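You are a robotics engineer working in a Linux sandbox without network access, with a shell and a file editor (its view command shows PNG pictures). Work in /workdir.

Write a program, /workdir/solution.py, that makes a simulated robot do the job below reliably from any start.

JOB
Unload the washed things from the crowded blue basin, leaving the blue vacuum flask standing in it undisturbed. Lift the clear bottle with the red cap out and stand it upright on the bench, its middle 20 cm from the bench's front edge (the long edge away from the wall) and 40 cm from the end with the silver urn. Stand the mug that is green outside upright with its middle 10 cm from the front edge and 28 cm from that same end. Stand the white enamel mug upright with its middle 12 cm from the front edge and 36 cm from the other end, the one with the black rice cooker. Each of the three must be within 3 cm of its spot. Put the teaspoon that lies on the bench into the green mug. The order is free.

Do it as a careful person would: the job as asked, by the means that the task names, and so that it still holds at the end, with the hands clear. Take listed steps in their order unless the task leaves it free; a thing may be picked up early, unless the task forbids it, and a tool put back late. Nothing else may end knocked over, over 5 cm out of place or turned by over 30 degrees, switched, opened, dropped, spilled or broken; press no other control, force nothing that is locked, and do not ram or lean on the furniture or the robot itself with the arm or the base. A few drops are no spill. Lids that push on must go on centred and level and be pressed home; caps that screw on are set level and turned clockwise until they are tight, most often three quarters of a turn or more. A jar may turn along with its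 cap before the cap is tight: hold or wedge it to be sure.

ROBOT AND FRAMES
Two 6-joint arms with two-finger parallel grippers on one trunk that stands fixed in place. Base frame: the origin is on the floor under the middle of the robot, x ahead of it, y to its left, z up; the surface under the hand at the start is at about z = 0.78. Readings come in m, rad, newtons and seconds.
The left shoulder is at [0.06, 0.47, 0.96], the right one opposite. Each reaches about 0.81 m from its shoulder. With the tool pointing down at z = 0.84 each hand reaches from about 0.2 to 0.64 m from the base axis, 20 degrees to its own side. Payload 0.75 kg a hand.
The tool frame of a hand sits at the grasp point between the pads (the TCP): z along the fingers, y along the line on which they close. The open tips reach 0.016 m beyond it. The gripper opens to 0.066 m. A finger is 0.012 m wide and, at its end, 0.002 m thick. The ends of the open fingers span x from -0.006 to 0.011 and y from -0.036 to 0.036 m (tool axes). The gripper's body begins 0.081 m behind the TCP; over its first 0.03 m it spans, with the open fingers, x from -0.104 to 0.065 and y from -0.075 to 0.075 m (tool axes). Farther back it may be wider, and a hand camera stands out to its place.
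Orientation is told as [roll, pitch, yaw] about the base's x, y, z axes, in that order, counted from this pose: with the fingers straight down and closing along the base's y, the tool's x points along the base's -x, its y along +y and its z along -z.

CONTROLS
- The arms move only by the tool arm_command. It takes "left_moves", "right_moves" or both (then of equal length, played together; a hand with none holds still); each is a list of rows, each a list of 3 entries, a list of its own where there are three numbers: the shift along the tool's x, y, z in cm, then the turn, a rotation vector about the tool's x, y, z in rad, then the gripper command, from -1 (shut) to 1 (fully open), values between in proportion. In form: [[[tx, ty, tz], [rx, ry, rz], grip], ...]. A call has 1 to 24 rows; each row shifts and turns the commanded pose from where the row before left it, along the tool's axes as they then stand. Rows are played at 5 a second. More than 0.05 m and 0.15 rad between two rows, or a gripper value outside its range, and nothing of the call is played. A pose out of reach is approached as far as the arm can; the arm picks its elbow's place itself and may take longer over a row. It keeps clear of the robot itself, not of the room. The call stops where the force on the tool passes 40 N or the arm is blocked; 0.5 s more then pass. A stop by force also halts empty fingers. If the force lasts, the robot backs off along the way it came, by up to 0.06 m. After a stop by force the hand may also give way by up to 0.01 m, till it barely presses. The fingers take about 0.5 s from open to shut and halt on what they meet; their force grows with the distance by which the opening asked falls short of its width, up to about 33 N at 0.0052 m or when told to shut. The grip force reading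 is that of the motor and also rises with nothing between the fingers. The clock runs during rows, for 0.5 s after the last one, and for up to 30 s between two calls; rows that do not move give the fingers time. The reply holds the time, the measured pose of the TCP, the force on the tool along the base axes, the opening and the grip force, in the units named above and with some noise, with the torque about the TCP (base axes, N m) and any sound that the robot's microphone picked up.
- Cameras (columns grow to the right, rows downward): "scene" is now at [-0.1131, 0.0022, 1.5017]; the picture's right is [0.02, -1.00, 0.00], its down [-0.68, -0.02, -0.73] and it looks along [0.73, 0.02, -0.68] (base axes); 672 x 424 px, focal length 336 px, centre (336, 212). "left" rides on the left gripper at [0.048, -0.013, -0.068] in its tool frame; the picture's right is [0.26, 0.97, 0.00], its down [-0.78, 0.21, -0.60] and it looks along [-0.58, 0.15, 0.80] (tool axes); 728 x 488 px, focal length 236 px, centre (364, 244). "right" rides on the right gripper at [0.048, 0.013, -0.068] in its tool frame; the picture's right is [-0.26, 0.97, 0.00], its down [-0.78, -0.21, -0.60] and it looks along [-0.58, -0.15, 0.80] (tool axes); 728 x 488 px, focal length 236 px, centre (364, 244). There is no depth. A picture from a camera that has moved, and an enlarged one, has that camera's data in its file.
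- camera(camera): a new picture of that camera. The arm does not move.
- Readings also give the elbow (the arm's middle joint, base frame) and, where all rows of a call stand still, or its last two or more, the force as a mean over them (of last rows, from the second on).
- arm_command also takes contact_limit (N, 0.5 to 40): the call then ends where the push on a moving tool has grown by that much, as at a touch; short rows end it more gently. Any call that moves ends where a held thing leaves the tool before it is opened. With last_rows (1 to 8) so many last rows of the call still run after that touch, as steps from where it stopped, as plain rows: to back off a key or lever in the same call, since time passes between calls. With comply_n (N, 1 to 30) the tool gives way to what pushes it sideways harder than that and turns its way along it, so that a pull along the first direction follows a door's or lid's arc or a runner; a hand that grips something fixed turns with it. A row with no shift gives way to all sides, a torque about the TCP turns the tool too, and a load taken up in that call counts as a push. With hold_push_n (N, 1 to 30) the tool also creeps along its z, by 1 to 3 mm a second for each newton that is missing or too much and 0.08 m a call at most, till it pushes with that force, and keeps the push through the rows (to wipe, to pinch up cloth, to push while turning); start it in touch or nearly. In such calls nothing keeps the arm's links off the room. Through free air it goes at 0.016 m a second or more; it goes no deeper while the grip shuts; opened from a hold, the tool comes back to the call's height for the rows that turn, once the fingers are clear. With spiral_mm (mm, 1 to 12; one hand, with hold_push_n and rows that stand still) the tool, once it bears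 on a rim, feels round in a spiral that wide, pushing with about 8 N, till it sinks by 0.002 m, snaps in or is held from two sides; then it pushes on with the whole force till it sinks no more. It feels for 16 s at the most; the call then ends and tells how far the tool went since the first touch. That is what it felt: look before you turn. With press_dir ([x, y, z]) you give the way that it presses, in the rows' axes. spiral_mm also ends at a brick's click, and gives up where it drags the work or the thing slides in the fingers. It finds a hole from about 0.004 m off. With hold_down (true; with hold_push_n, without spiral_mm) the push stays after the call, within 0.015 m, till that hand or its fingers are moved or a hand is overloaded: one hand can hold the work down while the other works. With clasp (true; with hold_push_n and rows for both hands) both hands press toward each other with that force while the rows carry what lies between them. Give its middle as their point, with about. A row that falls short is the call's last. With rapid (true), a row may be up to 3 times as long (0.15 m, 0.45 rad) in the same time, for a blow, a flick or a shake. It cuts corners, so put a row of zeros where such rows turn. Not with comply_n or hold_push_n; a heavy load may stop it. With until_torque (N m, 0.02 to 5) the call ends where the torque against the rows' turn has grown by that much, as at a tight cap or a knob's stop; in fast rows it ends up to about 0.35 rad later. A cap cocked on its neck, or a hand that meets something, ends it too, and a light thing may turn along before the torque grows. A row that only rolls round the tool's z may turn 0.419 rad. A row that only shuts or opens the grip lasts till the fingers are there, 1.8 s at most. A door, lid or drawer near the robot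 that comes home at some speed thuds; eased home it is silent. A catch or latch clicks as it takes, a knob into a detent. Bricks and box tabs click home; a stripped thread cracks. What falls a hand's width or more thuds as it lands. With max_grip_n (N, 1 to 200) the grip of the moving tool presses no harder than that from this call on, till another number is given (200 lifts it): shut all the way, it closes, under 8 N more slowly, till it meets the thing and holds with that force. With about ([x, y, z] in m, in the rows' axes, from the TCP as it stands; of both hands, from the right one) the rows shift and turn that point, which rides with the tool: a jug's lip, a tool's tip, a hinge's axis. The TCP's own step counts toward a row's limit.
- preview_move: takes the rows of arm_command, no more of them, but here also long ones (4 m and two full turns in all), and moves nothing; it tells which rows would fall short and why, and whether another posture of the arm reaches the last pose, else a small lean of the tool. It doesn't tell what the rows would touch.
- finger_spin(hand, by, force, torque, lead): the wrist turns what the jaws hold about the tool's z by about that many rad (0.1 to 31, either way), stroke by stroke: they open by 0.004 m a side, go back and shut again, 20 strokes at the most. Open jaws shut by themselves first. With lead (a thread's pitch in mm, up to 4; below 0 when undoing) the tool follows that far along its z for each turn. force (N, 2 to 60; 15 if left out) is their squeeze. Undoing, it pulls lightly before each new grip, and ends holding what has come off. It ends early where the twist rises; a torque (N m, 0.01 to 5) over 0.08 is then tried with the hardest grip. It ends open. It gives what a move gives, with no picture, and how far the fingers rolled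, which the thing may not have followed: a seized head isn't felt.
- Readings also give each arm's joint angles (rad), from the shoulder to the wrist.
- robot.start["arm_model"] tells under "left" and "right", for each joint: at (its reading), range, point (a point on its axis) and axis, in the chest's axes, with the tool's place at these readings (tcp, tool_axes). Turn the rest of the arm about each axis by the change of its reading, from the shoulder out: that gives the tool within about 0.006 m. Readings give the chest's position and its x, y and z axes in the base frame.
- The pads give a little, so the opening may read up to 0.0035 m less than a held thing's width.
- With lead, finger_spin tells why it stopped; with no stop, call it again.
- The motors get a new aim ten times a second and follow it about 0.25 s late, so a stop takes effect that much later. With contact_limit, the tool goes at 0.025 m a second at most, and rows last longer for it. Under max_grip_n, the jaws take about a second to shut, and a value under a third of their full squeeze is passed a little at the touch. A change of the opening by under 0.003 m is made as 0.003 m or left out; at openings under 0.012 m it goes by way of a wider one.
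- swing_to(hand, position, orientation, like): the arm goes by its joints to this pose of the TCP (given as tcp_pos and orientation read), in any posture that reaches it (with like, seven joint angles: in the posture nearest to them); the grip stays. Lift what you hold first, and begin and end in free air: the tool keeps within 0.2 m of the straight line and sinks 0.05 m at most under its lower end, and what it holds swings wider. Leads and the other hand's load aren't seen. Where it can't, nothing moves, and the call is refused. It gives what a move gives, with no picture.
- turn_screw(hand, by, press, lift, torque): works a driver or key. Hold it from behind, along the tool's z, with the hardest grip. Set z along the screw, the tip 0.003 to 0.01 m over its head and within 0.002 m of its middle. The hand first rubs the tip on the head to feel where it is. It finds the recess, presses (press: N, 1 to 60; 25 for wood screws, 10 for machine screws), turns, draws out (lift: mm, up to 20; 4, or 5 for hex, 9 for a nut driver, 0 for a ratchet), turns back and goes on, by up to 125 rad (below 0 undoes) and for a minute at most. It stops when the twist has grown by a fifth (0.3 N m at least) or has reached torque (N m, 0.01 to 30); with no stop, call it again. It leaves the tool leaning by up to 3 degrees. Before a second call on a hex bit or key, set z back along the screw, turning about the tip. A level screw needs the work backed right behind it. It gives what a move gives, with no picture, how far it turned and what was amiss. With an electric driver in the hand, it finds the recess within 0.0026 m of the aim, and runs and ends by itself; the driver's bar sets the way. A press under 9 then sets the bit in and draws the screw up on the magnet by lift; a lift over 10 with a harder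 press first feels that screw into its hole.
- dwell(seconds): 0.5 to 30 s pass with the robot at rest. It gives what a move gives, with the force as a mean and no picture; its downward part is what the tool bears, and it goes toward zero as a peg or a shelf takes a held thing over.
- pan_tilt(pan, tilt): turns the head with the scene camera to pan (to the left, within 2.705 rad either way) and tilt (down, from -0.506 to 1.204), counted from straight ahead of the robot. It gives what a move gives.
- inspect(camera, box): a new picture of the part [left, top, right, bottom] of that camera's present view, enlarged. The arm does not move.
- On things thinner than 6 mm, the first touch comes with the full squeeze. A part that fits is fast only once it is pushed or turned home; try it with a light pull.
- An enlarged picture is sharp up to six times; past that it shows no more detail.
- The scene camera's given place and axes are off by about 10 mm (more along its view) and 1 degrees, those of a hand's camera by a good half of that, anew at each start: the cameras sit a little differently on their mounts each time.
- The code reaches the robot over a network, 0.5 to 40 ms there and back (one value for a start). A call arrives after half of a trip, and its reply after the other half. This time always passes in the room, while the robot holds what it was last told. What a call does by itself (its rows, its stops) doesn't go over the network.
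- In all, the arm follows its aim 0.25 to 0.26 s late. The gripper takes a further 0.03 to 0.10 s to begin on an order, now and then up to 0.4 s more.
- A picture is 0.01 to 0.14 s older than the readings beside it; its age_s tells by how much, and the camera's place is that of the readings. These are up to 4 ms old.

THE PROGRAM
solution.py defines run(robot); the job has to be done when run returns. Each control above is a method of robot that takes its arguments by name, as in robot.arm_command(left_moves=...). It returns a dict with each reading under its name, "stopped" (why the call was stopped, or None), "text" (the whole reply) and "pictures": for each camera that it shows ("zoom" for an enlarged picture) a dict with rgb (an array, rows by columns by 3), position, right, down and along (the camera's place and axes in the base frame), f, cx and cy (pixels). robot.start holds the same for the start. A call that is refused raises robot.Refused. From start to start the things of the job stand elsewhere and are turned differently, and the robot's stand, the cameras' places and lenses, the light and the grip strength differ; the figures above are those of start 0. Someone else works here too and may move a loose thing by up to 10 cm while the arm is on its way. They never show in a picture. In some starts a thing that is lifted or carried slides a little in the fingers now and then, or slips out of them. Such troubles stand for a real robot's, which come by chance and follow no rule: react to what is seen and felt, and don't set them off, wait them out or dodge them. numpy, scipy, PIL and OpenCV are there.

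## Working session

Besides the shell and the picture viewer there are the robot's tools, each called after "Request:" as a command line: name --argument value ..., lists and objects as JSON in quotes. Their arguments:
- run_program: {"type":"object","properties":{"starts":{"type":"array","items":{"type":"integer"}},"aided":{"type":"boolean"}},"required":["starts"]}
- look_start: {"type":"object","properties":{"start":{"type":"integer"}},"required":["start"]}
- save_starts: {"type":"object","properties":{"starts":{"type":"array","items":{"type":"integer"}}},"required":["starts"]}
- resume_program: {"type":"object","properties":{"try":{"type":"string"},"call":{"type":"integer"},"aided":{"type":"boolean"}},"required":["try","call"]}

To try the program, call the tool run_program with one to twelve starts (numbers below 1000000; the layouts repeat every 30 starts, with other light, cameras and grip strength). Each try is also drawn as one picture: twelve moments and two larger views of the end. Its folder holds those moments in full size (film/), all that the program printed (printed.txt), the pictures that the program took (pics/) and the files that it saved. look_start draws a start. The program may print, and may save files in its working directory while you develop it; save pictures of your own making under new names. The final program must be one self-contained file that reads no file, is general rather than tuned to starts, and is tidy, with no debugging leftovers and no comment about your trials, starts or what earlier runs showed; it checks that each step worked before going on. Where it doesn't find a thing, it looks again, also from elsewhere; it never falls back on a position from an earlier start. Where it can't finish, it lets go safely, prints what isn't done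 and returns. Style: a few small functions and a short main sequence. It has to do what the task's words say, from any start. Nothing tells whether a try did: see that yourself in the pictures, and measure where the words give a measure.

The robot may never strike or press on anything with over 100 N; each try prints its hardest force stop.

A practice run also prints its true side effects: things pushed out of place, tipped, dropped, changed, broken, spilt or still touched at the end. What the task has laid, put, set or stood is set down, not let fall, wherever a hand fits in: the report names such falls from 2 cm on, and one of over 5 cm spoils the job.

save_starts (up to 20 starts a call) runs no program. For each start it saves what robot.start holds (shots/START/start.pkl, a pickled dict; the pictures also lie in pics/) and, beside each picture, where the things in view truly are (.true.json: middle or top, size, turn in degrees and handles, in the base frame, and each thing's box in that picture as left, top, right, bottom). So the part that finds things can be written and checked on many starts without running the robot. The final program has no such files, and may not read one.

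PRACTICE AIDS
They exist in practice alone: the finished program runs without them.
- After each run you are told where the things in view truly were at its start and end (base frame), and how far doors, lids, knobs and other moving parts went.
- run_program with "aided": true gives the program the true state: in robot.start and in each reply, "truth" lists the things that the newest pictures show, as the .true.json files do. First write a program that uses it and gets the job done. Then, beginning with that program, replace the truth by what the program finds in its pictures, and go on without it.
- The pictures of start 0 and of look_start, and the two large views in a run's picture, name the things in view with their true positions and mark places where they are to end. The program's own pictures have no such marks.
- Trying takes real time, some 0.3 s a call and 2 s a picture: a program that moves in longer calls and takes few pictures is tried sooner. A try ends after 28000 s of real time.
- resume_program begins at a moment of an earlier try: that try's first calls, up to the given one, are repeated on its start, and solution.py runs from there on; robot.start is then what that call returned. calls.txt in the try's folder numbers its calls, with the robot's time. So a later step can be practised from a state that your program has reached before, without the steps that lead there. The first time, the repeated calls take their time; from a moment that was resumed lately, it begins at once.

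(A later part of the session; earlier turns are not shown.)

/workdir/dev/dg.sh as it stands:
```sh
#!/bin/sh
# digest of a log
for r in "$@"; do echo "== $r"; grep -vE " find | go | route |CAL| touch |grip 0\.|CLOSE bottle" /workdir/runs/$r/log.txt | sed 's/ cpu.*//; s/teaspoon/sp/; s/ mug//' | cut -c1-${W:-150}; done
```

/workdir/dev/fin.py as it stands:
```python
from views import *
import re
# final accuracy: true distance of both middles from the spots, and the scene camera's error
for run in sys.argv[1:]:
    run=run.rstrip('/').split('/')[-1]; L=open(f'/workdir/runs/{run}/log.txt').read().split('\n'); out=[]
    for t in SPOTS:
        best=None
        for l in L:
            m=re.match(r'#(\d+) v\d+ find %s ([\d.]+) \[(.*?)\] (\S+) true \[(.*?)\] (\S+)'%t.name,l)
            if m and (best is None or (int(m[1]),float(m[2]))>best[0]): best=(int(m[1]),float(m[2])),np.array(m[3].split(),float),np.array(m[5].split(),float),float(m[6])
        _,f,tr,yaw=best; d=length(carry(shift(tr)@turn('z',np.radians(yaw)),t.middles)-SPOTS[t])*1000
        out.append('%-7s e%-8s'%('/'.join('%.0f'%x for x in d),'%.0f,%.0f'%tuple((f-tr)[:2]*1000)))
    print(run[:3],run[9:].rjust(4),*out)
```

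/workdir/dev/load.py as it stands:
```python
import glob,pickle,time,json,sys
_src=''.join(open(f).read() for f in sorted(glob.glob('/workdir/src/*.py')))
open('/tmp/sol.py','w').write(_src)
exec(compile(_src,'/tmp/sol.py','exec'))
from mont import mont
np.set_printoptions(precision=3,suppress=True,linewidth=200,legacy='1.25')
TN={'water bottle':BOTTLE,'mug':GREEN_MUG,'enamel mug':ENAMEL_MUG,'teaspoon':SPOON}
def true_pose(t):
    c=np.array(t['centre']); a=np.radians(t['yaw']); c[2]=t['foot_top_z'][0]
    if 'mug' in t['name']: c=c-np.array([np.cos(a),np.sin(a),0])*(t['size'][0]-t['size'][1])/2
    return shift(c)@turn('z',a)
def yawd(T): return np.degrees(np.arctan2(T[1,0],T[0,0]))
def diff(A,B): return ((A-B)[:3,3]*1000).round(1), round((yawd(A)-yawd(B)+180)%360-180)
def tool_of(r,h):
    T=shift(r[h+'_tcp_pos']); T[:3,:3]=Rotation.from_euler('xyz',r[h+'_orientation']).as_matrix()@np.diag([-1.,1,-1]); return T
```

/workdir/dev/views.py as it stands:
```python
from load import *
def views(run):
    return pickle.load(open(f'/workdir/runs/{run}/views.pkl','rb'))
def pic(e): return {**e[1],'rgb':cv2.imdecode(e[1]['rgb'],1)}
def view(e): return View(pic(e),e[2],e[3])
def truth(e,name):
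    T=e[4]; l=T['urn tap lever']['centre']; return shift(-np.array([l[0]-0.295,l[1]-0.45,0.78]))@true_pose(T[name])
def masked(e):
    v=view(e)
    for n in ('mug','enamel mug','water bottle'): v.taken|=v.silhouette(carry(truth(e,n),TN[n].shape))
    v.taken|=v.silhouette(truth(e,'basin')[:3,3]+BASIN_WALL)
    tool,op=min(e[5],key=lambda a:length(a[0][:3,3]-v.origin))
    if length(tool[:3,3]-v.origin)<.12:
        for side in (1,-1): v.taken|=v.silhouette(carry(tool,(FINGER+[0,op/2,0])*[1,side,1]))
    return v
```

```bash
cd /workdir; cat src/4_plan.py
```

```text
# ---------------------------------------------------------------- the arms

UPPER_ARM, FOREARM, HAND = np.array([0.05955, 0, 0.3]), 0.3, 0.1997
JOINT_RANGE = np.array([[-2.5, -1.7, 0.75, -2.9, 0.3, -2.9], [2.5, 1.15, 2.75, 2.9, 2.1, 2.9]])
JOINT_PLAY = np.array([0.003, 0.012, 0.007, 0.005, 0.005, 0.002])  # how far friction keeps a joint from its aim
SHOULDER_MOMENT = 1.08  # kg m
HAND_CAMERA = np.array([0.048, 0, -0.068])
FINGER = np.array([(-3, 0, 17), (8, 0, 17), (8, 3, 17), (17, 32, -35),  # its corners, with the grip shut
                   (-24, 0, -50), (-20, 50, -60), (30, 0, -70), (20, 50, -70)]) / 1000


class Arm:
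    """One arm with its gripper and camera."""

    def __init__(self, robot, hand):
        self.robot, self.hand, self.reply = robot, hand, robot.start
        self.command, self.slack, self.opening = self.reading(), np.zeros(6), WIDE_OPEN
        self.beige, self.empty_force = 1.0, np.inf
        self.bench = np.eye(4)  # the bench's pose in the base frame, as this arm finds it
        self.offsets = np.zeros(6)  # true joint angles less their readings
        self.mount = np.eye(4)  # carries the camera's stated pose to the true one, in the tool frame

    def read(self, name):
        return self.reply[f"{self.hand}_{name}"]

    def reading(self):
        """The tool's pose in the base frame, as the motors tell it."""
        pose = shift(self.read("tcp_pos"))
        pose[:3, :3] = Rotation.from_euler("xyz", self.read("orientation")).as_matrix()
        return pose @ turn("y", np.pi)

    def tool(self):
        return self.links(self.joints(inv(self.bench) @ self.reading()) + self.offsets)[1]

    def shoulder(self):
        return inv(self.bench) @ shift([0.06, 0.47 * SIDE[self.hand], 0.96])

    def links(self, joints):
        """Poses of the forearm and the tool."""
        q = np.moveaxis(joints, -1, 0)
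        forearm = self.shoulder() @ turn("z", q[0]) @ turn("y", q[1]) @ shift(UPPER_ARM) @ turn("y", q[2])
        wrist = forearm @ shift(FOREARM * UP) @ turn("z", q[3]) @ turn("y", q[4]) @ turn("z", q[5])
        return forearm, wrist @ shift(HAND * UP)

    def joints(self, tool):
        """Joint angles for a tool pose; out of reach, the elbow bends backward."""
        x, y, z = np.moveaxis((inv(self.shoulder()) @ tool @ [0, 0, -HAND, 1])[..., :3], -1, 0)
        span, upper, bend = np.sqrt(x * x + y * y + z * z), length(UPPER_ARM), np.arctan2(UPPER_ARM[0], UPPER_ARM[2])
        a, b = (np.arccos(np.clip((span ** 2 + u ** 2 - v ** 2) / (2 * span * u), -1, 1))
                for u, v in ((upper, FOREARM), (FOREARM, upper)))
        short = np.maximum(span - upper - FOREARM, 0)
        q = [np.arctan2(y, x), np.arccos(z / span) - bend - a + short, a + b + bend - 2 * short]
        forearm, _ = self.links(np.stack(q + [0 * x] * 3, -1))
        wrist = np.moveaxis(np.swapaxes(forearm[..., :3, :3], -1, -2) @ tool[..., :3, :3], (-2, -1), (0, 1))
        return np.stack(q + [np.arctan2(wrist[1, 2], wrist[0, 2]), np.arccos(np.clip(wrist[2, 2], -1, 1)),
                             np.arctan2(wrist[2, 1], -wrist[2, 0])], -1)

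    def burden(self, joints, mass):
        """Cost of the moment on the shoulder, which can't lift much more than SHOULDER_MOMENT."""
        forearm, tool = self.links(joints)
        masses = (0.87, forearm), (0.74, tool @ shift(-HAND * UP)), (0.43 + mass, tool)
        moment = sum(part * length((pose - self.shoulder())[..., :2, 3]) for part, pose in masses)
        return 0.03 * np.exp((moment - SHOULDER_MOMENT) / 0.04)

    def outline(self, opening):
        """Points on the fingers and on the rest of the hand, in the tool frame."""
        sections = np.array([(16, 5, 3), (0, 11, 11), (-15, 17, 20), (-30, 23, 27), (-50, 26, 28)]) / 1000
        fingers = [grid((0.002 - half, 0.002 + half), (-opening / 2 - thick, opening / 2 + thick), (z,))
                   for z, half, thick in sections]
        rail = grid((-0.034, 0, 0.034), np.linspace(-0.075, 0.075, 7), (-0.1, -0.079))
        rail[:, 0] = 0.002 + rail[:, 0] * (1 - 60 * rail[:, 1] ** 2)
        housing = grid((-0.106, -0.08, -0.055), (-0.024, 0.024), (-0.135, -0.113, -0.092))
        camera = grid((0.045, 0.066), np.array([-0.025, -0.005]) * SIDE[self.hand], (-0.088, -0.068))
        wrist = grid((-0.025, 0.025), (-0.025, 0.025), (-0.22, -0.19, -0.16, -0.13))
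        return np.concatenate(fingers), np.concatenate([rail, housing, camera, wrist])

    def anchor(self):
        """Make the commanded pose known: rows count from it."""
        self.command, self.slack = self.reading(), np.zeros(6)
        position, orientation, like = (list(self.read(name)) for name in ("tcp_pos", "orientation", "joint angles"))
        with suppress(self.robot.Refused):
            self.reply = self.robot.swing_to(hand=self.hand, position=position, orientation=orientation, like=like)

    def play(self, commands):
        for first in range(0, len(commands), 24):
            poses = np.array([self.command, *commands[first:first + 24]])
            rows = [[(100 * step[:3]).tolist(), step[3:].tolist(), 2 * self.opening / WIDE_OPEN - 1]
                    for step in steps(np.eye(4), inv(poses[:-1]) @ poses[1:])]
            self.reply = call(self.robot, "arm_command", **{self.hand + "_moves": rows})
            self.command = poses[-1]
            if reason := self.reply["stopped"]:
                self.command, self.slack = self.reading(), np.zeros(6)
                raise Trouble(f"the {self.hand} arm {reason}")

    def follow(self, tools, pace=0.035):
        """Go along tool poses, at most pace a row. The commands lead the joints by their present lag."""
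        path = self.joints(tools)
        path += np.outer(np.linspace(1, 0, len(path)) ** 4, self.joints(self.tool()) - path[0])
        aims = [self.joints(inv(self.bench) @ self.command)]
        for change in np.diff(path, axis=0):
            slack = np.clip(self.slack + 5 * change, -JOINT_PLAY, JOINT_PLAY)
            aims.append(aims[-1] + change + slack - self.slack)
            self.slack = slack
        _, poses = self.links(np.array(aims))
        shifts, turns = np.split(steps(poses[:-1], poses[1:]), 2, axis=1)
        rows = np.max([length(shifts) / pace, length(turns) / 0.12, length(np.diff(aims, axis=0)) / 0.2], 0)
        clock = np.append(0, np.cumsum(rows + 1e-6))
        ticks = clock[-1] * np.sin(np.linspace(0, np.pi / 2, int(clock[-1] * np.pi / 2) + 2)[1:]) ** 2
        self.play(self.bench @ self.links(make_interp_spline(clock, aims, k=1)(ticks))[1])

    def go(self, goal, pace=0.015, within=0.003):
        """Go straight to a tool pose and correct for what the soft joints fall short."""
        if strain(self.joints(goal)) > 0.15:
            raise Trouble(f"the {self.hand} arm can't reach that far")
        for _ in range(3):
            step = steps(self.tool(), goal)
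            if length(step[:3]) < within and length(step[3:]) < 0.04:
                break
            self.follow(stepped(self.tool(), np.linspace(0, step, 30)), pace)

    def touch_down(self, travel, stride=0.002):
        """Sink in small steps till the tool stays behind or is pushed back; tells whether that came within travel."""
        lags, pushes = [], []
        for _ in range(round(travel / stride)):
            self.play([shift(-stride * UP) @ self.command])
            lags.append((self.reading() - self.command)[2, 3])
            pushes.append(self.read("wrist_force")[2])
            if (lags[-1] - min(lags[-5:])) / 0.004 + (pushes[-1] - min(pushes[-5:])) / 15 > 1:
                return True
        return False

    def grip(self, opening):
        if opening != self.opening:
            self.opening = opening
            self.play(3 * [self.command])

    def holds(self, thing):
        """A very thin thing leaves no opening to be read, but the fingers press harder than when they are empty."""
        width = self.read("opening") + 0.001 * (self.read("finger_force") > self.empty_force + 2)
        return thing.held_width[0] < width < thing.held_width[1]

    def check_hold(self, thing):
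        if not self.holds(thing):
            raise Trouble(f"the {self.hand} hand does not hold the {thing.name}")

    def look(self):
        picture = self.robot.camera(camera=self.hand)["pictures"][self.hand]
        view = View(picture, self.beige, self.tool() @ self.mount @ inv(self.reading()))
        for side in (1, -1):
            view.taken |= view.silhouette(carry(self.tool(), (FINGER + [0, self.opening / 2, 0]) * [1, side, 1]))
        return view

    def calibrate_hand(self):
        """Feel the empty grip; find the camera's colour cast and true place while the fingers show against the wall."""
        self.grip(0)
        self.empty_force = self.read("finger_force")
        self.grip(WIDE_OPEN)
        picture = self.robot.camera(camera=self.hand)["pictures"][self.hand]
        self.beige = beige_of(picture)
        self.mount = shift(fit_fingertips(View(picture, self.beige), self.reading()))

    def rest(self):
        side = SIDE[self.hand]
        return inv(self.bench) @ shift([0.41, 0.45 * side, 1.27]) @ pointing(-0.26 * side, 1.31)


# ---------------------------------------------------------------- planning

# Upright cylinders (x, y, radius, top) to keep out of: the urn, its tap, the cooker, the bowl before it.
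FITTINGS = [(0.451, 0.45, 0.15, 0.44), (0.30, 0.45, 0.03, 0.21), (0.423, -0.45, 0.16, 0.26), (0.13, -0.5, 0.105, 0.09)]

Move = namedtuple("Move", "cost arm thing before after place drop", defaults=[None] * 6)
NO_MOVE, NO_LOAD = Move(np.inf), np.zeros((0, 3))


class Room:
    """What the hands must keep clear of."""

    def __init__(self, basin, flask, things):
        self.basin = basin
        self.shapes = [carry(basin, BASIN_WALL)] + [carry(pose, thing.shape) for thing, pose in things.items()]
        behind = [(*point[:2], 0.07, 0.22) for point in carry(basin, grid((0.265,), (0.13, 0.04), (0,)))]
        standing = [(*(pose @ [x, 0, 0, 1])[:2], radius, pose[2, 3] + top)
                    for thing, pose in things.items() for x, radius, top in thing.columns]
        self.columns = np.float32(FITTINGS + behind + standing + [(*flask[:2], 0.04, 0.27)])

    def masked(self, view):
        for shape in self.shapes:
            view.taken |= view.silhouette(shape)
        return view

    def gaps(self, points, floor):
        """Distance of each point from whatever is nearest; floor is the lowest it may go."""
        x, y, z = np.ascontiguousarray(np.moveaxis(points, -1, 0), np.float32)
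        u, v = np.float32(np.moveaxis(np.abs((points - self.basin[:3, 3]) @ self.basin[:3, :2]) - BASIN_CORE, -1, 0))
        out, level = outside(u, v), np.clip(z, 0, BASIN_HEIGHT - 0.005)
        wall = outside(np.abs(out - 0.046 - level / 6) - 0.002, z - level)
        lip = outside(np.abs(out - 0.079) - 0.009, np.abs(z - BASIN_HEIGHT + 0.005) - 0.005)
        deck, shelf = outside(x + 0.04, z - 0.055), BENCH_LENGTH / 2 + 0.05 - y
        columns = [outside(np.sqrt((x - cx) ** 2 + (y - cy) ** 2) - radius, z - top)
                   for cx, cy, radius, top in self.columns]
        return np.min([z - floor, wall, lip, deck, shelf] + columns, 0)

    def place_costs(self, thing, places):
        """Cost of how close a thing comes to others at each of these places and on its way down there."""
        points = np.concatenate([thing.shape + z * UP for z in (0, 0.05, 0.1, 0.14)])
        return tightness(self.gaps(carry(places, points), -1).min(-1))

    def arm_gaps(self, arm, joints, opening, load=NO_LOAD):
        """Clearance of points all over the forearm, the hand and its load."""
        forearm, tool = arm.links(joints)
        fingers, hand = arm.outline(opening)
        return np.concatenate([self.gaps(carry(tool, np.concatenate([fingers, load])), -0.025),
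                               self.gaps(carry(tool, hand), -0.005),
                               self.gaps(carry(forearm, np.linspace(0.1 * UP, FOREARM * UP, 8)), 0) - 0.03], -1)

    def reach_costs(self, arm, tools, thing):
        """Cost of going through each row of tool poses to take or leave a thing; infinite where the arm can't."""
        joints = arm.joints(tools)
        able = (strain(joints).max(1) == 0) & (np.ptp(joints, axis=1).max(1) < 1.2)
        gaps = np.zeros(len(tools))
        gaps[able] = self.arm_gaps(arm, joints[able], thing.opening).min((1, 2))
        return tightness(gaps) + 0.5 * arm.burden(joints[:, -1], thing.mass)


def tightness(gap):
    return np.where(gap > 0.003, 0.06 * np.exp(-gap / 0.012) + 0.5 * np.exp(-gap / 0.003), np.inf)


def outside(a, b):
    """Distance from the corner where both a and b are below zero."""
    return np.sqrt(np.maximum(a, 0) ** 2 + np.maximum(b, 0) ** 2) + np.minimum(np.maximum(a, b), 0)


def strain(joints):
    return np.abs(joints - np.clip(joints, *JOINT_RANGE)).sum(-1)


def backed(tool, up, back):
    return shift(up * UP) @ tool @ shift(-back * UP)


def stops(thing, tool):
    """The tool's poses on the way to a grip, with the grip as the last."""
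    return np.stack([backed(tool, *standoff) for standoff in thing.standoffs] + [tool], -3)


def pick_costs(arm, room, thing, grips, pose):
    return room.reach_costs(arm, stops(thing, pose @ grips.before), thing) + grips.cost


def best_move(arms, room, thing, grips, pose, places, costs, drop):
    """The arm, grip and place that leave most room; the thing comes straight down there by drop."""
    best = NO_MOVE
    for arm in arms:
        picks = pick_costs(arm, room, thing, grips, pose)
        for k in np.argsort(picks)[:400]:
            if picks[k] + costs.min() + 0.003 >= best.cost:
                break
            tools = places @ grips.after[k]
            puts = room.reach_costs(arm, np.hstack([stops(thing, tools), backed(tools[:, None], drop, 0)]), thing)
            travel = length(arm.joints(tools) - arm.joints(pose @ grips.before[k]))
            totals = picks[k] + puts + costs + 0.0012 * travel ** 2
            if totals.min() < best.cost:
                best = Move(totals.min(), arm, thing, grips.before[k], grips.after[k], places[totals.argmin()], drop)
    return best


def way_costs(arm, room, joints, opening, load, mass):
    """Cost of each row of postures: for its length, for what it passes closely and for what strains the arm."""
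    gaps = room.arm_gaps(arm, joints, opening, load)
    crowding = 6 * np.exp(-gaps / 0.009).sum(-1) + 2000 * np.exp(-gaps.min(-1) / 0.003)
    strides = length(np.gradient(joints, axis=1) * [2, 2, 1.5, 0.7, 0.7, 0.5])
    effort = 3 * strides ** 2 + 300 * strain(joints) + 30 * arm.burden(joints, mass)
    return ((1 + crowding) * (strides + 0.02) + effort).sum(1)


def cheapest_way(arm, ends, raised, level, costs):
    """Postures between two tool poses, found by jiggling via points of the joints or, to stay level, the tool."""
    start = ends[0]
    if level:
        ends, raised = steps(start, ends), steps(start, raised)
    else:
        ends, raised = arm.joints(ends), np.clip(arm.joints(raised), *JOINT_RANGE)
    spread = np.array([0.08, 0.08, 0.08, 0, 0, 0.24] if level else [0.2, 0.2, 0.3, 0.3, 0.3, 0.3])

    def way(vias, count):
        weights = BSpline(np.clip(np.arange(-2, 8) / 5, 0, 1), np.eye(7), 2)(np.linspace(0, 1, count))
        states = weights[:, 1:6] @ vias + weights[:, ::6] @ ends
        return arm.joints(stepped(start, states)) if level else states

    vias = np.array([(ends[0] + raised[0]) / 2, *np.linspace(*raised, 3), (ends[1] + raised[1]) / 2])
    random = np.random.default_rng(0)
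    for scale in np.geomspace(1.2, 0.08, 70):
        bumps = np.exp(-((np.arange(5) - random.uniform(-0.5, 4.5, (20, 1))) / random.uniform(0.5, 2, (20, 1))) ** 2)
        trials = vias + scale * spread * random.normal(size=(20, 1, 6)) * random.random((20, 1, 1)) * bumps[..., None]
        trials[0] = vias
        vias = trials[costs(way(trials, 50)).argmin()]
    return way(vias, 200)


def route(arm, room, goal, opening, load=NO_LOAD, mass=0.0):
    """Tool poses along a clear way to a goal. A load stays level if it can."""
    ends = np.array([arm.tool(), goal])
    lowest = carry(ends, np.vstack([PADS, load]))[..., 2].min(1)
    raised = shift(np.outer(np.maximum(BASIN_HEIGHT + 0.05 - lowest, 0), UP)) @ ends
    upright = len(load) > 0 and ends[0, 2, :3] @ goal[2, :3] > 0.95 and np.ptp(arm.joints(ends), axis=0).max() < 2.5
    for level in (True, False) if upright else (False,):
        joints = cheapest_way(arm, ends, raised, level, lambda ways: way_costs(arm, room, ways, opening, load, mass))
        gaps, strains = room.arm_gaps(arm, joints, opening, load).min(1), strain(joints)
        if gaps.min() >= min(0.004, gaps[0] - 0.002, gaps[-1] - 0.002) and strains.max() < strains[0] + 0.08:
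            return arm.links(joints)[1]
    raise Trouble(f"there is no clear way for the {arm.hand} arm")


def drawn_in(arm, room, opening, load, mass):
    """Where to take a load first, just off its floor, so that it is near enough to the shoulder to be lifted."""
    shifts = patch(0.008 * UP, 0.06, 0.01).reshape(-1, 3)
    joints = arm.joints(shift(np.linspace(shifts / 3, shifts, 3, axis=1)) @ arm.tool())
    costs = tightness(room.arm_gaps(arm, joints, opening, load).min((1, 2))) + 2 * arm.burden(joints[:, -1], mass)
    return shift(shifts[np.argmin(np.minimum(costs, 1) + 0.1 * length(shifts))]) @ arm.tool()


def travel(arm, room, goal):
    """Take the empty hand to a pose; where the arm is stopped, it sets out once more."""
    with suppress(Trouble):
        return arm.follow(route(arm, room, goal, arm.opening))
    arm.follow(route(arm, room, goal, arm.opening), pace=0.015)


def postures_round(arm, room, point, tilts, rolls, offsets, gap):
    """Joint angles in free air for a tool that is aimed at a point from all round, then shifted along its own axes."""
    yaw, tilt, roll = np.radians(grid(range(0, 360, 30), tilts, rolls)).T
    joints = arm.joints(shift(point) @ pointing(yaw, tilt, 0, roll)[:, None] @ shift(offsets)).reshape(-1, 6)
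    free = (strain(joints) == 0) & (room.arm_gaps(arm, joints, WIDE_OPEN).min(1) > gap)
    if not free.any():
        raise Trouble(f"the {arm.hand} hand has no place to look from")
    return joints[free]


def overhead(arm, middle):
    """A tool pose high up that shows the bench round a point."""
    x, y, _ = middle - arm.shoulder()[:3, 3]
    return shift(middle) @ pointing(np.arctan2(y, x), np.hypot(x, y) - 0.25) @ shift([0.07, 0, -0.34])


def lookouts(arm, room, middle, half, count=4):
    """Tool poses for looking into the nooks round a point; each shows the most of what the ones before did not."""
    offsets = grid((0, 0.05, 0.1), (0,), (-0.18, -0.28))
    tools = arm.links(postures_round(arm, room, middle, (15, 30, 45), (0, 180), offsets, 0.03))[1]
    points = patch(middle, half, 0.025).reshape(-1, 3)
    x, y, z = np.moveaxis(carry(inv(tools), points) - HAND_CAMERA, -1, 0)
    clear = room.gaps(np.linspace(points, carry(tools, HAND_CAMERA[None]), 25), -1).min(0) > 0.006
    worth = (clear & (np.abs(x / z + 0.15) < 0.3) & (np.abs(y) < z)) / z / (room.gaps(points, -1).clip(0) + 0.02)
    for _ in range(count):
        best = worth.sum(1).argmax()
        yield tools[best]
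        worth[:, worth[best] > 0] /= 5


def viewpoints(arm, room, point, count):
    """Tool poses that show a point, in postures as unlike as can be."""
    offsets = grid((0,), (-0.1, 0.1), (-0.14,))
    postures = postures_round(arm, room, point, (15, 50, 85), range(-150, 151, 60), offsets, 0.06)
    chosen = [postures[0]]
    while len(chosen) < count:
        chosen.append(postures[length(postures[:, None] - chosen).min(1).argmax()])
    return arm.links(np.array(sorted(chosen, key=lambda joints: joints[5])))[1]


def sight_cap(arm, room, bottle):
    """Look at the bottle's cap from all round; gives the joints, and the camera's places and rays in the tool frame."""
    cap, sights = BOTTLE.cap.mean(0), []
    for tool in viewpoints(arm, room, bottle + cap, 10):
        travel(arm, room, tool)
        view = arm.look()
        score, seen = BOTTLE.find(view, bottle, 0.07, close=True)
        if score > BOTTLE.least_find:
            eye, spot = carry(inv(arm.tool()), np.array([view.origin, seen[:3, 3] + cap]))
            sights.append(np.concatenate([arm.joints(arm.tool()), eye, unit(spot - eye)]))
    if len(sights) < 5:
        raise Trouble(f"the {arm.hand} hand does not see the bottle's cap")
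    return np.split(np.array(sights), [6, 9], axis=1)


def fit_arms(arms, sights, bottle):
    """Correct the bench's place and each arm's joints and camera, so that all sights meet at the cap."""
    usual = np.append([0.005, 0.012, 0.001], np.radians(2 * [1.2, 0.5, 0.5, 3, 2, 2, 0.4, 0.4, 0.4]))

    def misses(arm, errors, cap, joints, eyes, rays):
        tools = arm.links(joints + errors[:6])[1] @ turn(errors[6:])
        return np.cross(rays, carry(inv(tools), cap)[:, 0] - eyes).ravel() / 0.001

    def misfit(p):
        cap = bottle + BOTTLE.cap.mean(0, keepdims=True) + p[:3]
        each = zip(arms, np.split(p[3:], 2), sights)
        return np.concatenate([p / usual] + [misses(arm, errors, cap, *sight) for arm, errors, sight in each])

    fit = least_squares(misfit, 0 * usual, loss="soft_l1", x_scale=usual)
    if np.abs(fit.fun).mean() > 1.5:
        raise Trouble("the hands' views of the cap disagree")
    for arm, errors in zip(arms, np.split(fit.x[3:], 2)):
        arm.offsets, arm.mount, arm.bench = errors[:6], turn(errors[6:]) @ arm.mount, arm.bench @ shift(fit.x[:3])
```

```bash
cd /workdir; W=140 dev/dg.sh 031_start136 | grep -v steps | head -90; cd dev; python fin.py ../runs/031_*
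```

```text
== 031_start136
#4 grip 0 0.0 [10.2 3.2 10.9]
#10 grip 0 0.0 [7.9 -0.1 4.9]
#100 MOVE sp left cost 0.043 grip [0.008 -0. 0.017] z[-0.12 0. -0.99] y[0. -1. -0.] place [0.085 0.53 0.] -45
#104 v45 CLOSE sp 0.9 [0.024 0.31 0.] -84 true [0.024 0.311 0.] -87.0 0
#106 v46 CLOSE sp 0.76 [0.023 0.31 0.] -86 true [0.024 0.311 0.] -87.0 0
#117 grip 0 0.0043 [2.4 -1.9 -0.4]
#131 PUT sp
#139 MOVE bottle left cost 0.024 grip [-0.001 0.001 0.204] z[0.41 -0.71 -0.57] y[0.87 0.5 0.] place [0.2 0.25 0.] 0
#149 grip 0 0.0309 [16.7 -14.6 -0.4]
#164 PUT bottle
#171 MOVE green left cost 0.056 grip [0.022 -0.033 0.089] z[0.35 0.51 -0.78] y[-0.59 0.77 0.24] place [0.093 0.377 0.] -45
#176 v56 CLOSE green 1.0 [0.241 0.094 0.006] -88 true [0.24 0.096 0.004] -90.0 0
#178 v57 CLOSE green 1.0 [0.241 0.094 0.005] -88 true [0.24 0.096 0.004] -90.0 0
#180 grip 0 0.0054 [0.4 -1.4 3.6]
#193 PUT green
#200 MOVE green left cost 0.001 grip [-0.035 -0.012 0.089] z[0. -0. -1.] y[-0.92 -0.38 0.] place [0.098 0.379 0.] -75
#203 v61 CLOSE green 0.26 [0.132 0.378 -0.011] -56 true [0.108 0.384 0.] -56.0 0
the left hand does not see the green where it was
#208 MOVE green left cost 0.001 grip [-0.033 -0.016 0.089] z[0. -0. -1.] y[0.92 0.38 0.] place [0.098 0.379 0.] -75
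#211 v65 CLOSE green 0.35 [0.05 0.337 0.01] -56 true [0.108 0.384 0.] -56.0 0
the left hand does not see the green where it was
#216 MOVE green left cost 0.001 grip [-0.016 -0.033 0.089] z[0. -0. -1.] y[-0.38 -0.92 0.] place [0.098 0.379 0.] -75
#219 v69 CLOSE green 0.92 [0.106 0.382 -0.002] -56 true [0.108 0.384 0.] -56.0 0
#221 v70 CLOSE green 0.47 [0.081 0.31 0.016] -56 true [0.108 0.384 0.] -56.0 0
the left hand does not see the green where it was
#227 MOVE enamel right cost 0.021 grip [0.034 0.023 0.074] z[-0. 0. -1.] y[-0.87 -0.5 0.] place [0.116 -0.283 0.] -60
#231 v74 CLOSE enamel 0.89 [0.147 -0.05 0.004] 84 true [0.145 -0.051 0.004] 90.0 0
#233 v75 CLOSE enamel 0.79 [0.147 -0.049 0.003] 84 true [0.145 -0.051 0.004] 90.0 0
#235 grip 0 0.0037 [6.3 5.4 8.9]
#249 PUT enamel
#256 MOVE green left cost 0.001 grip [-0.012 0.035 0.089] z[-0. -0. -1.] y[0.26 -0.97 0.] place [0.098 0.379 0.] -75
#259 v79 CLOSE green 0.36 [0.076 0.45 -0.004] -56 true [0.108 0.384 0.] -56.0 0
the left hand does not see the green where it was
#264 MOVE green left cost 0.001 grip [-0.035 0.012 0.089] z[-0. -0. -1.] y[0.92 -0.38 0.] place [0.098 0.379 0.] -75
#267 v83 CLOSE green 0.74 [0.106 0.381 -0.002] -56 true [0.108 0.384 0.] -56.0 0
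#269 v84 CLOSE green 0.39 [0.046 0.397 0.007] -56 true [0.108 0.384 0.] -56.0 0
the left hand does not see the green where it was
#275 MOVE green left cost 0.002 grip [0.024 -0.028 0.089] z[0. 0. -1.] y[0.71 -0.71 0.] place [0.095 0.378 0.] -60
#278 v88 CLOSE green 0.85 [0.105 0.382 -0.002] -56 true [0.108 0.384 0.] -56.0 0
#280 v89 CLOSE green 0.5 [0.033 0.35 -0.006] -56 true [0.108 0.384 0.] -56.0 0
the left hand does not see the green where it was
#286 MOVE green left cost 0.002 grip [-0.012 0.035 0.089] z[-0. -0. -1.] y[-0.38 0.92 0.] place [0.095 0.378 0.] -60
#288 v93 CLOSE green 0.89 [0.107 0.381 -0.002] -56 true [0.108 0.384 0.] -56.0 0
#290 v94 CLOSE green 0.33 [0.077 0.308 -0.005] -56 true [0.108 0.384 0.] -56.0 0
the left hand does not see the green where it was
#295 MOVE green left cost 0.001 grip [-0.016 -0.033 0.089] z[0. -0. -1.] y[0.5 0.87 0.] place [0.098 0.379 0.] -75
#297 v98 CLOSE green 0.92 [0.107 0.381 -0.001] -56 true [0.108 0.384 0.] -56.0 0
#299 v99 CLOSE green 0.4 [0.081 0.311 -0.006] -56 true [0.108 0.384 0.] -56.0 0
the left hand does not see the green where it was
#304 MOVE green left cost 0.001 grip [-0.035 0.012 0.089] z[-0. -0. -1.] y[-0.97 0.26 0.] place [0.098 0.379 0.] -75
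#306 v103 CLOSE green 0.9 [0.108 0.381 -0.001] -56 true [0.108 0.384 0.] -56.0 0
#308 v104 CLOSE green 0.31 [0.148 0.443 0.004] -56 true [0.108 0.384 0.] -56.0 0
the left hand does not see the green where it was
#313 MOVE green left cost 0.002 grip [0.016 0.033 0.089] z[-0. 0. -1.] y[-0.5 -0.87 0.] place [0.098 0.379 0.] -75
#316 v108 CLOSE green 0.92 [0.106 0.382 -0.001] -56 true [0.108 0.384 0.] -56.0 0
#320 v109 CLOSE green 0.82 [0.106 0.382 -0.001] -56 true [0.108 0.384 0.] -56.0 0
#323 grip 0 0.0041 [-2.4 0.5 4.0]
#337 PUT green
#345 MOVE sp left cost 0.022 grip [-0.047 -0. 0.017] z[0.12 0. -0.99] y[0. -1. 0.] place [0.118 0.391 0.08] -140
#349 v113 CLOSE sp 0.9 [0.088 0.526 0.] -45 true [0.089 0.527 0.] -47.0 0
#351 v114 CLOSE sp 1.05 [0.088 0.526 0.] -45 true [0.089 0.527 0.] -47.0 0
#361 grip 0 0.0075 [12.2 -0.3 0.3]
#366 PUT sp
#374 stands_in True
#374 END
031  121 1       e1,2      9/11    e1,0      9/8     e0,1     
031  122 7       e1,0      13/7    e1,0      3/13    e0,-1    
031  123 5       e0,2      3/16    e1,2      5/11    e1,0     
031  128 7       e0,1      6/17    e2,0      5/12    e-1,1    
031  130 2       e0,2      12/10   e3,0      9/8     e-2,-1   
031  133 8       e1,1      17/7    e2,1      4/15    e0,1     
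031  135 10      e1,1      8/11    e2,0      5/11    e0,1     
031  136 8       e1,-1     11/9    e2,-1     9/7     e0,-2    
031  137 14      e2,2      7/12    e2,1      8/10    e0,-2    
031  142 1       e1,1      9/11    e1,1      14/4    e1,1     
031  147 12      e1,2      18/4    e3,2      5/16    e1,0     
031  148 6       e1,1      7/19    e1,2      9/8     e1,0     
```

```bash
cd /workdir; ls runs/031_start128 runs/031_start128/pics | head -40; cat dev/views.py; cat dev/sv.py; cat dev/crop.py; cat dev/fin.py
```

```text
runs/031_start128:
calls.txt
film
film.png
finds.pkl
log.txt
pics
printed.txt
solution.py
views.pkl

runs/031_start128/pics:
000_left.json
000_left.png
000_right.json
000_right.png
000_scene.json
000_scene.png
006_left.json
006_left.png
013_right.json
013_right.png
016_scene.json
016_scene.png
017_zoom.json
017_zoom.png
018_zoom.json
018_zoom.png
019_zoom.json
019_zoom.png
020_zoom.json
020_zoom.png
021_zoom.json
021_zoom.png
022_zoom.json
022_zoom.png
023_zoom.json
023_zoom.png
024_zoom.json
024_zoom.png
from load import *
def views(run):
    return pickle.load(open(f'/workdir/runs/{run}/views.pkl','rb'))
def pic(e): return {**e[1],'rgb':cv2.imdecode(e[1]['rgb'],1)}
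def view(e): return View(pic(e),e[2],e[3])
def truth(e,name):
    T=e[4]; l=T['urn tap lever']['centre']; return shift(-np.array([l[0]-0.295,l[1]-0.45,0.78]))@true_pose(T[name])
def masked(e):
    v=view(e)
    for n in ('mug','enamel mug','water bottle'): v.taken|=v.silhouette(carry(truth(e,n),TN[n].shape))
    v.taken|=v.silhouette(truth(e,'basin')[:3,3]+BASIN_WALL)
    tool,op=min(e[5],key=lambda a:length(a[0][:3,3]-v.origin))
    if length(tool[:3,3]-v.origin)<.12:
        for side in (1,-1): v.taken|=v.silhouette(carry(tool,(FINGER+[0,op/2,0])*[1,side,1]))
    return v
from views import *
ims=[]; cols,scale=int(sys.argv[1]),float(sys.argv[2])
for a in sys.argv[3:]:
    if 'start' in a: V=views(a); run=a; continue
    im=pic(V[int(a)])['rgb'][...,::-1].copy(); k=min(728/im.shape[1],488/im.shape[0]); print(im.shape,end=' ')
    im=cv2.resize(im,None,fx=k,fy=k,interpolation=cv2.INTER_AREA)
    cv2.putText(im,f'{run[9:]} v{a} #{V[int(a)][0]}',(5,25),0,0.8,(0,255,255),2); ims.append(im)
mont(ims,'/tmp/m.png',cols,scale)
from views import *
ims=[]; name=sys.argv[1].replace('_',' '); cols=int(sys.argv[2])
for a in sys.argv[3:]:
    if 'start' in a: V=views(a); run=a; continue
    if not a.lstrip('-').isdigit(): name=a.replace('_',' '); continue
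    e=V[int(a)]; v=view(e); P=v.project(truth(e,name)[:3,3]+grid((-.08,.08),(-.08,.08),(0,.15))); c=P.mean(0); h=np.ptp(P,axis=0).max()/2
    k=150/h; im=cv2.warpAffine(pic(e)['rgb'][...,::-1],np.array([[k,0,150-k*c[0]],[0,k,150-k*c[1]]]),(300,300),flags=cv2.INTER_CUBIC)
    cv2.putText(im,f'{run[9:]} v{a}',(5,20),0,0.6,(0,255,255),2); ims.append(im)
mont(ims,'/tmp/m.png',cols,1)
from views import *
import re
# final accuracy: true distance of both middles from the spots, and the scene camera's error
for run in sys.argv[1:]:
    run=run.rstrip('/').split('/')[-1]; L=open(f'/workdir/runs/{run}/log.txt').read().split('\n'); out=[]
    for t in SPOTS:
        best=None
        for l in L:
            m=re.match(r'#(\d+) v\d+ find %s ([\d.]+) \[(.*?)\] (\S+) true \[(.*?)\] (\S+)'%t.name,l)
            if m and (best is None or (int(m[1]),float(m[2]))>best[0]): best=(int(m[1]),float(m[2])),np.array(m[3].split(),float),np.array(m[5].split(),float),float(m[6])
        _,f,tr,yaw=best; d=length(carry(shift(tr)@turn('z',np.radians(yaw)),t.middles)-SPOTS[t])*1000
        out.append('%-7s e%-8s'%('/'.join('%.0f'%x for x in d),'%.0f,%.0f'%tuple((f-tr)[:2]*1000)))
    print(run[:3],run[9:].rjust(4),*out)
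```

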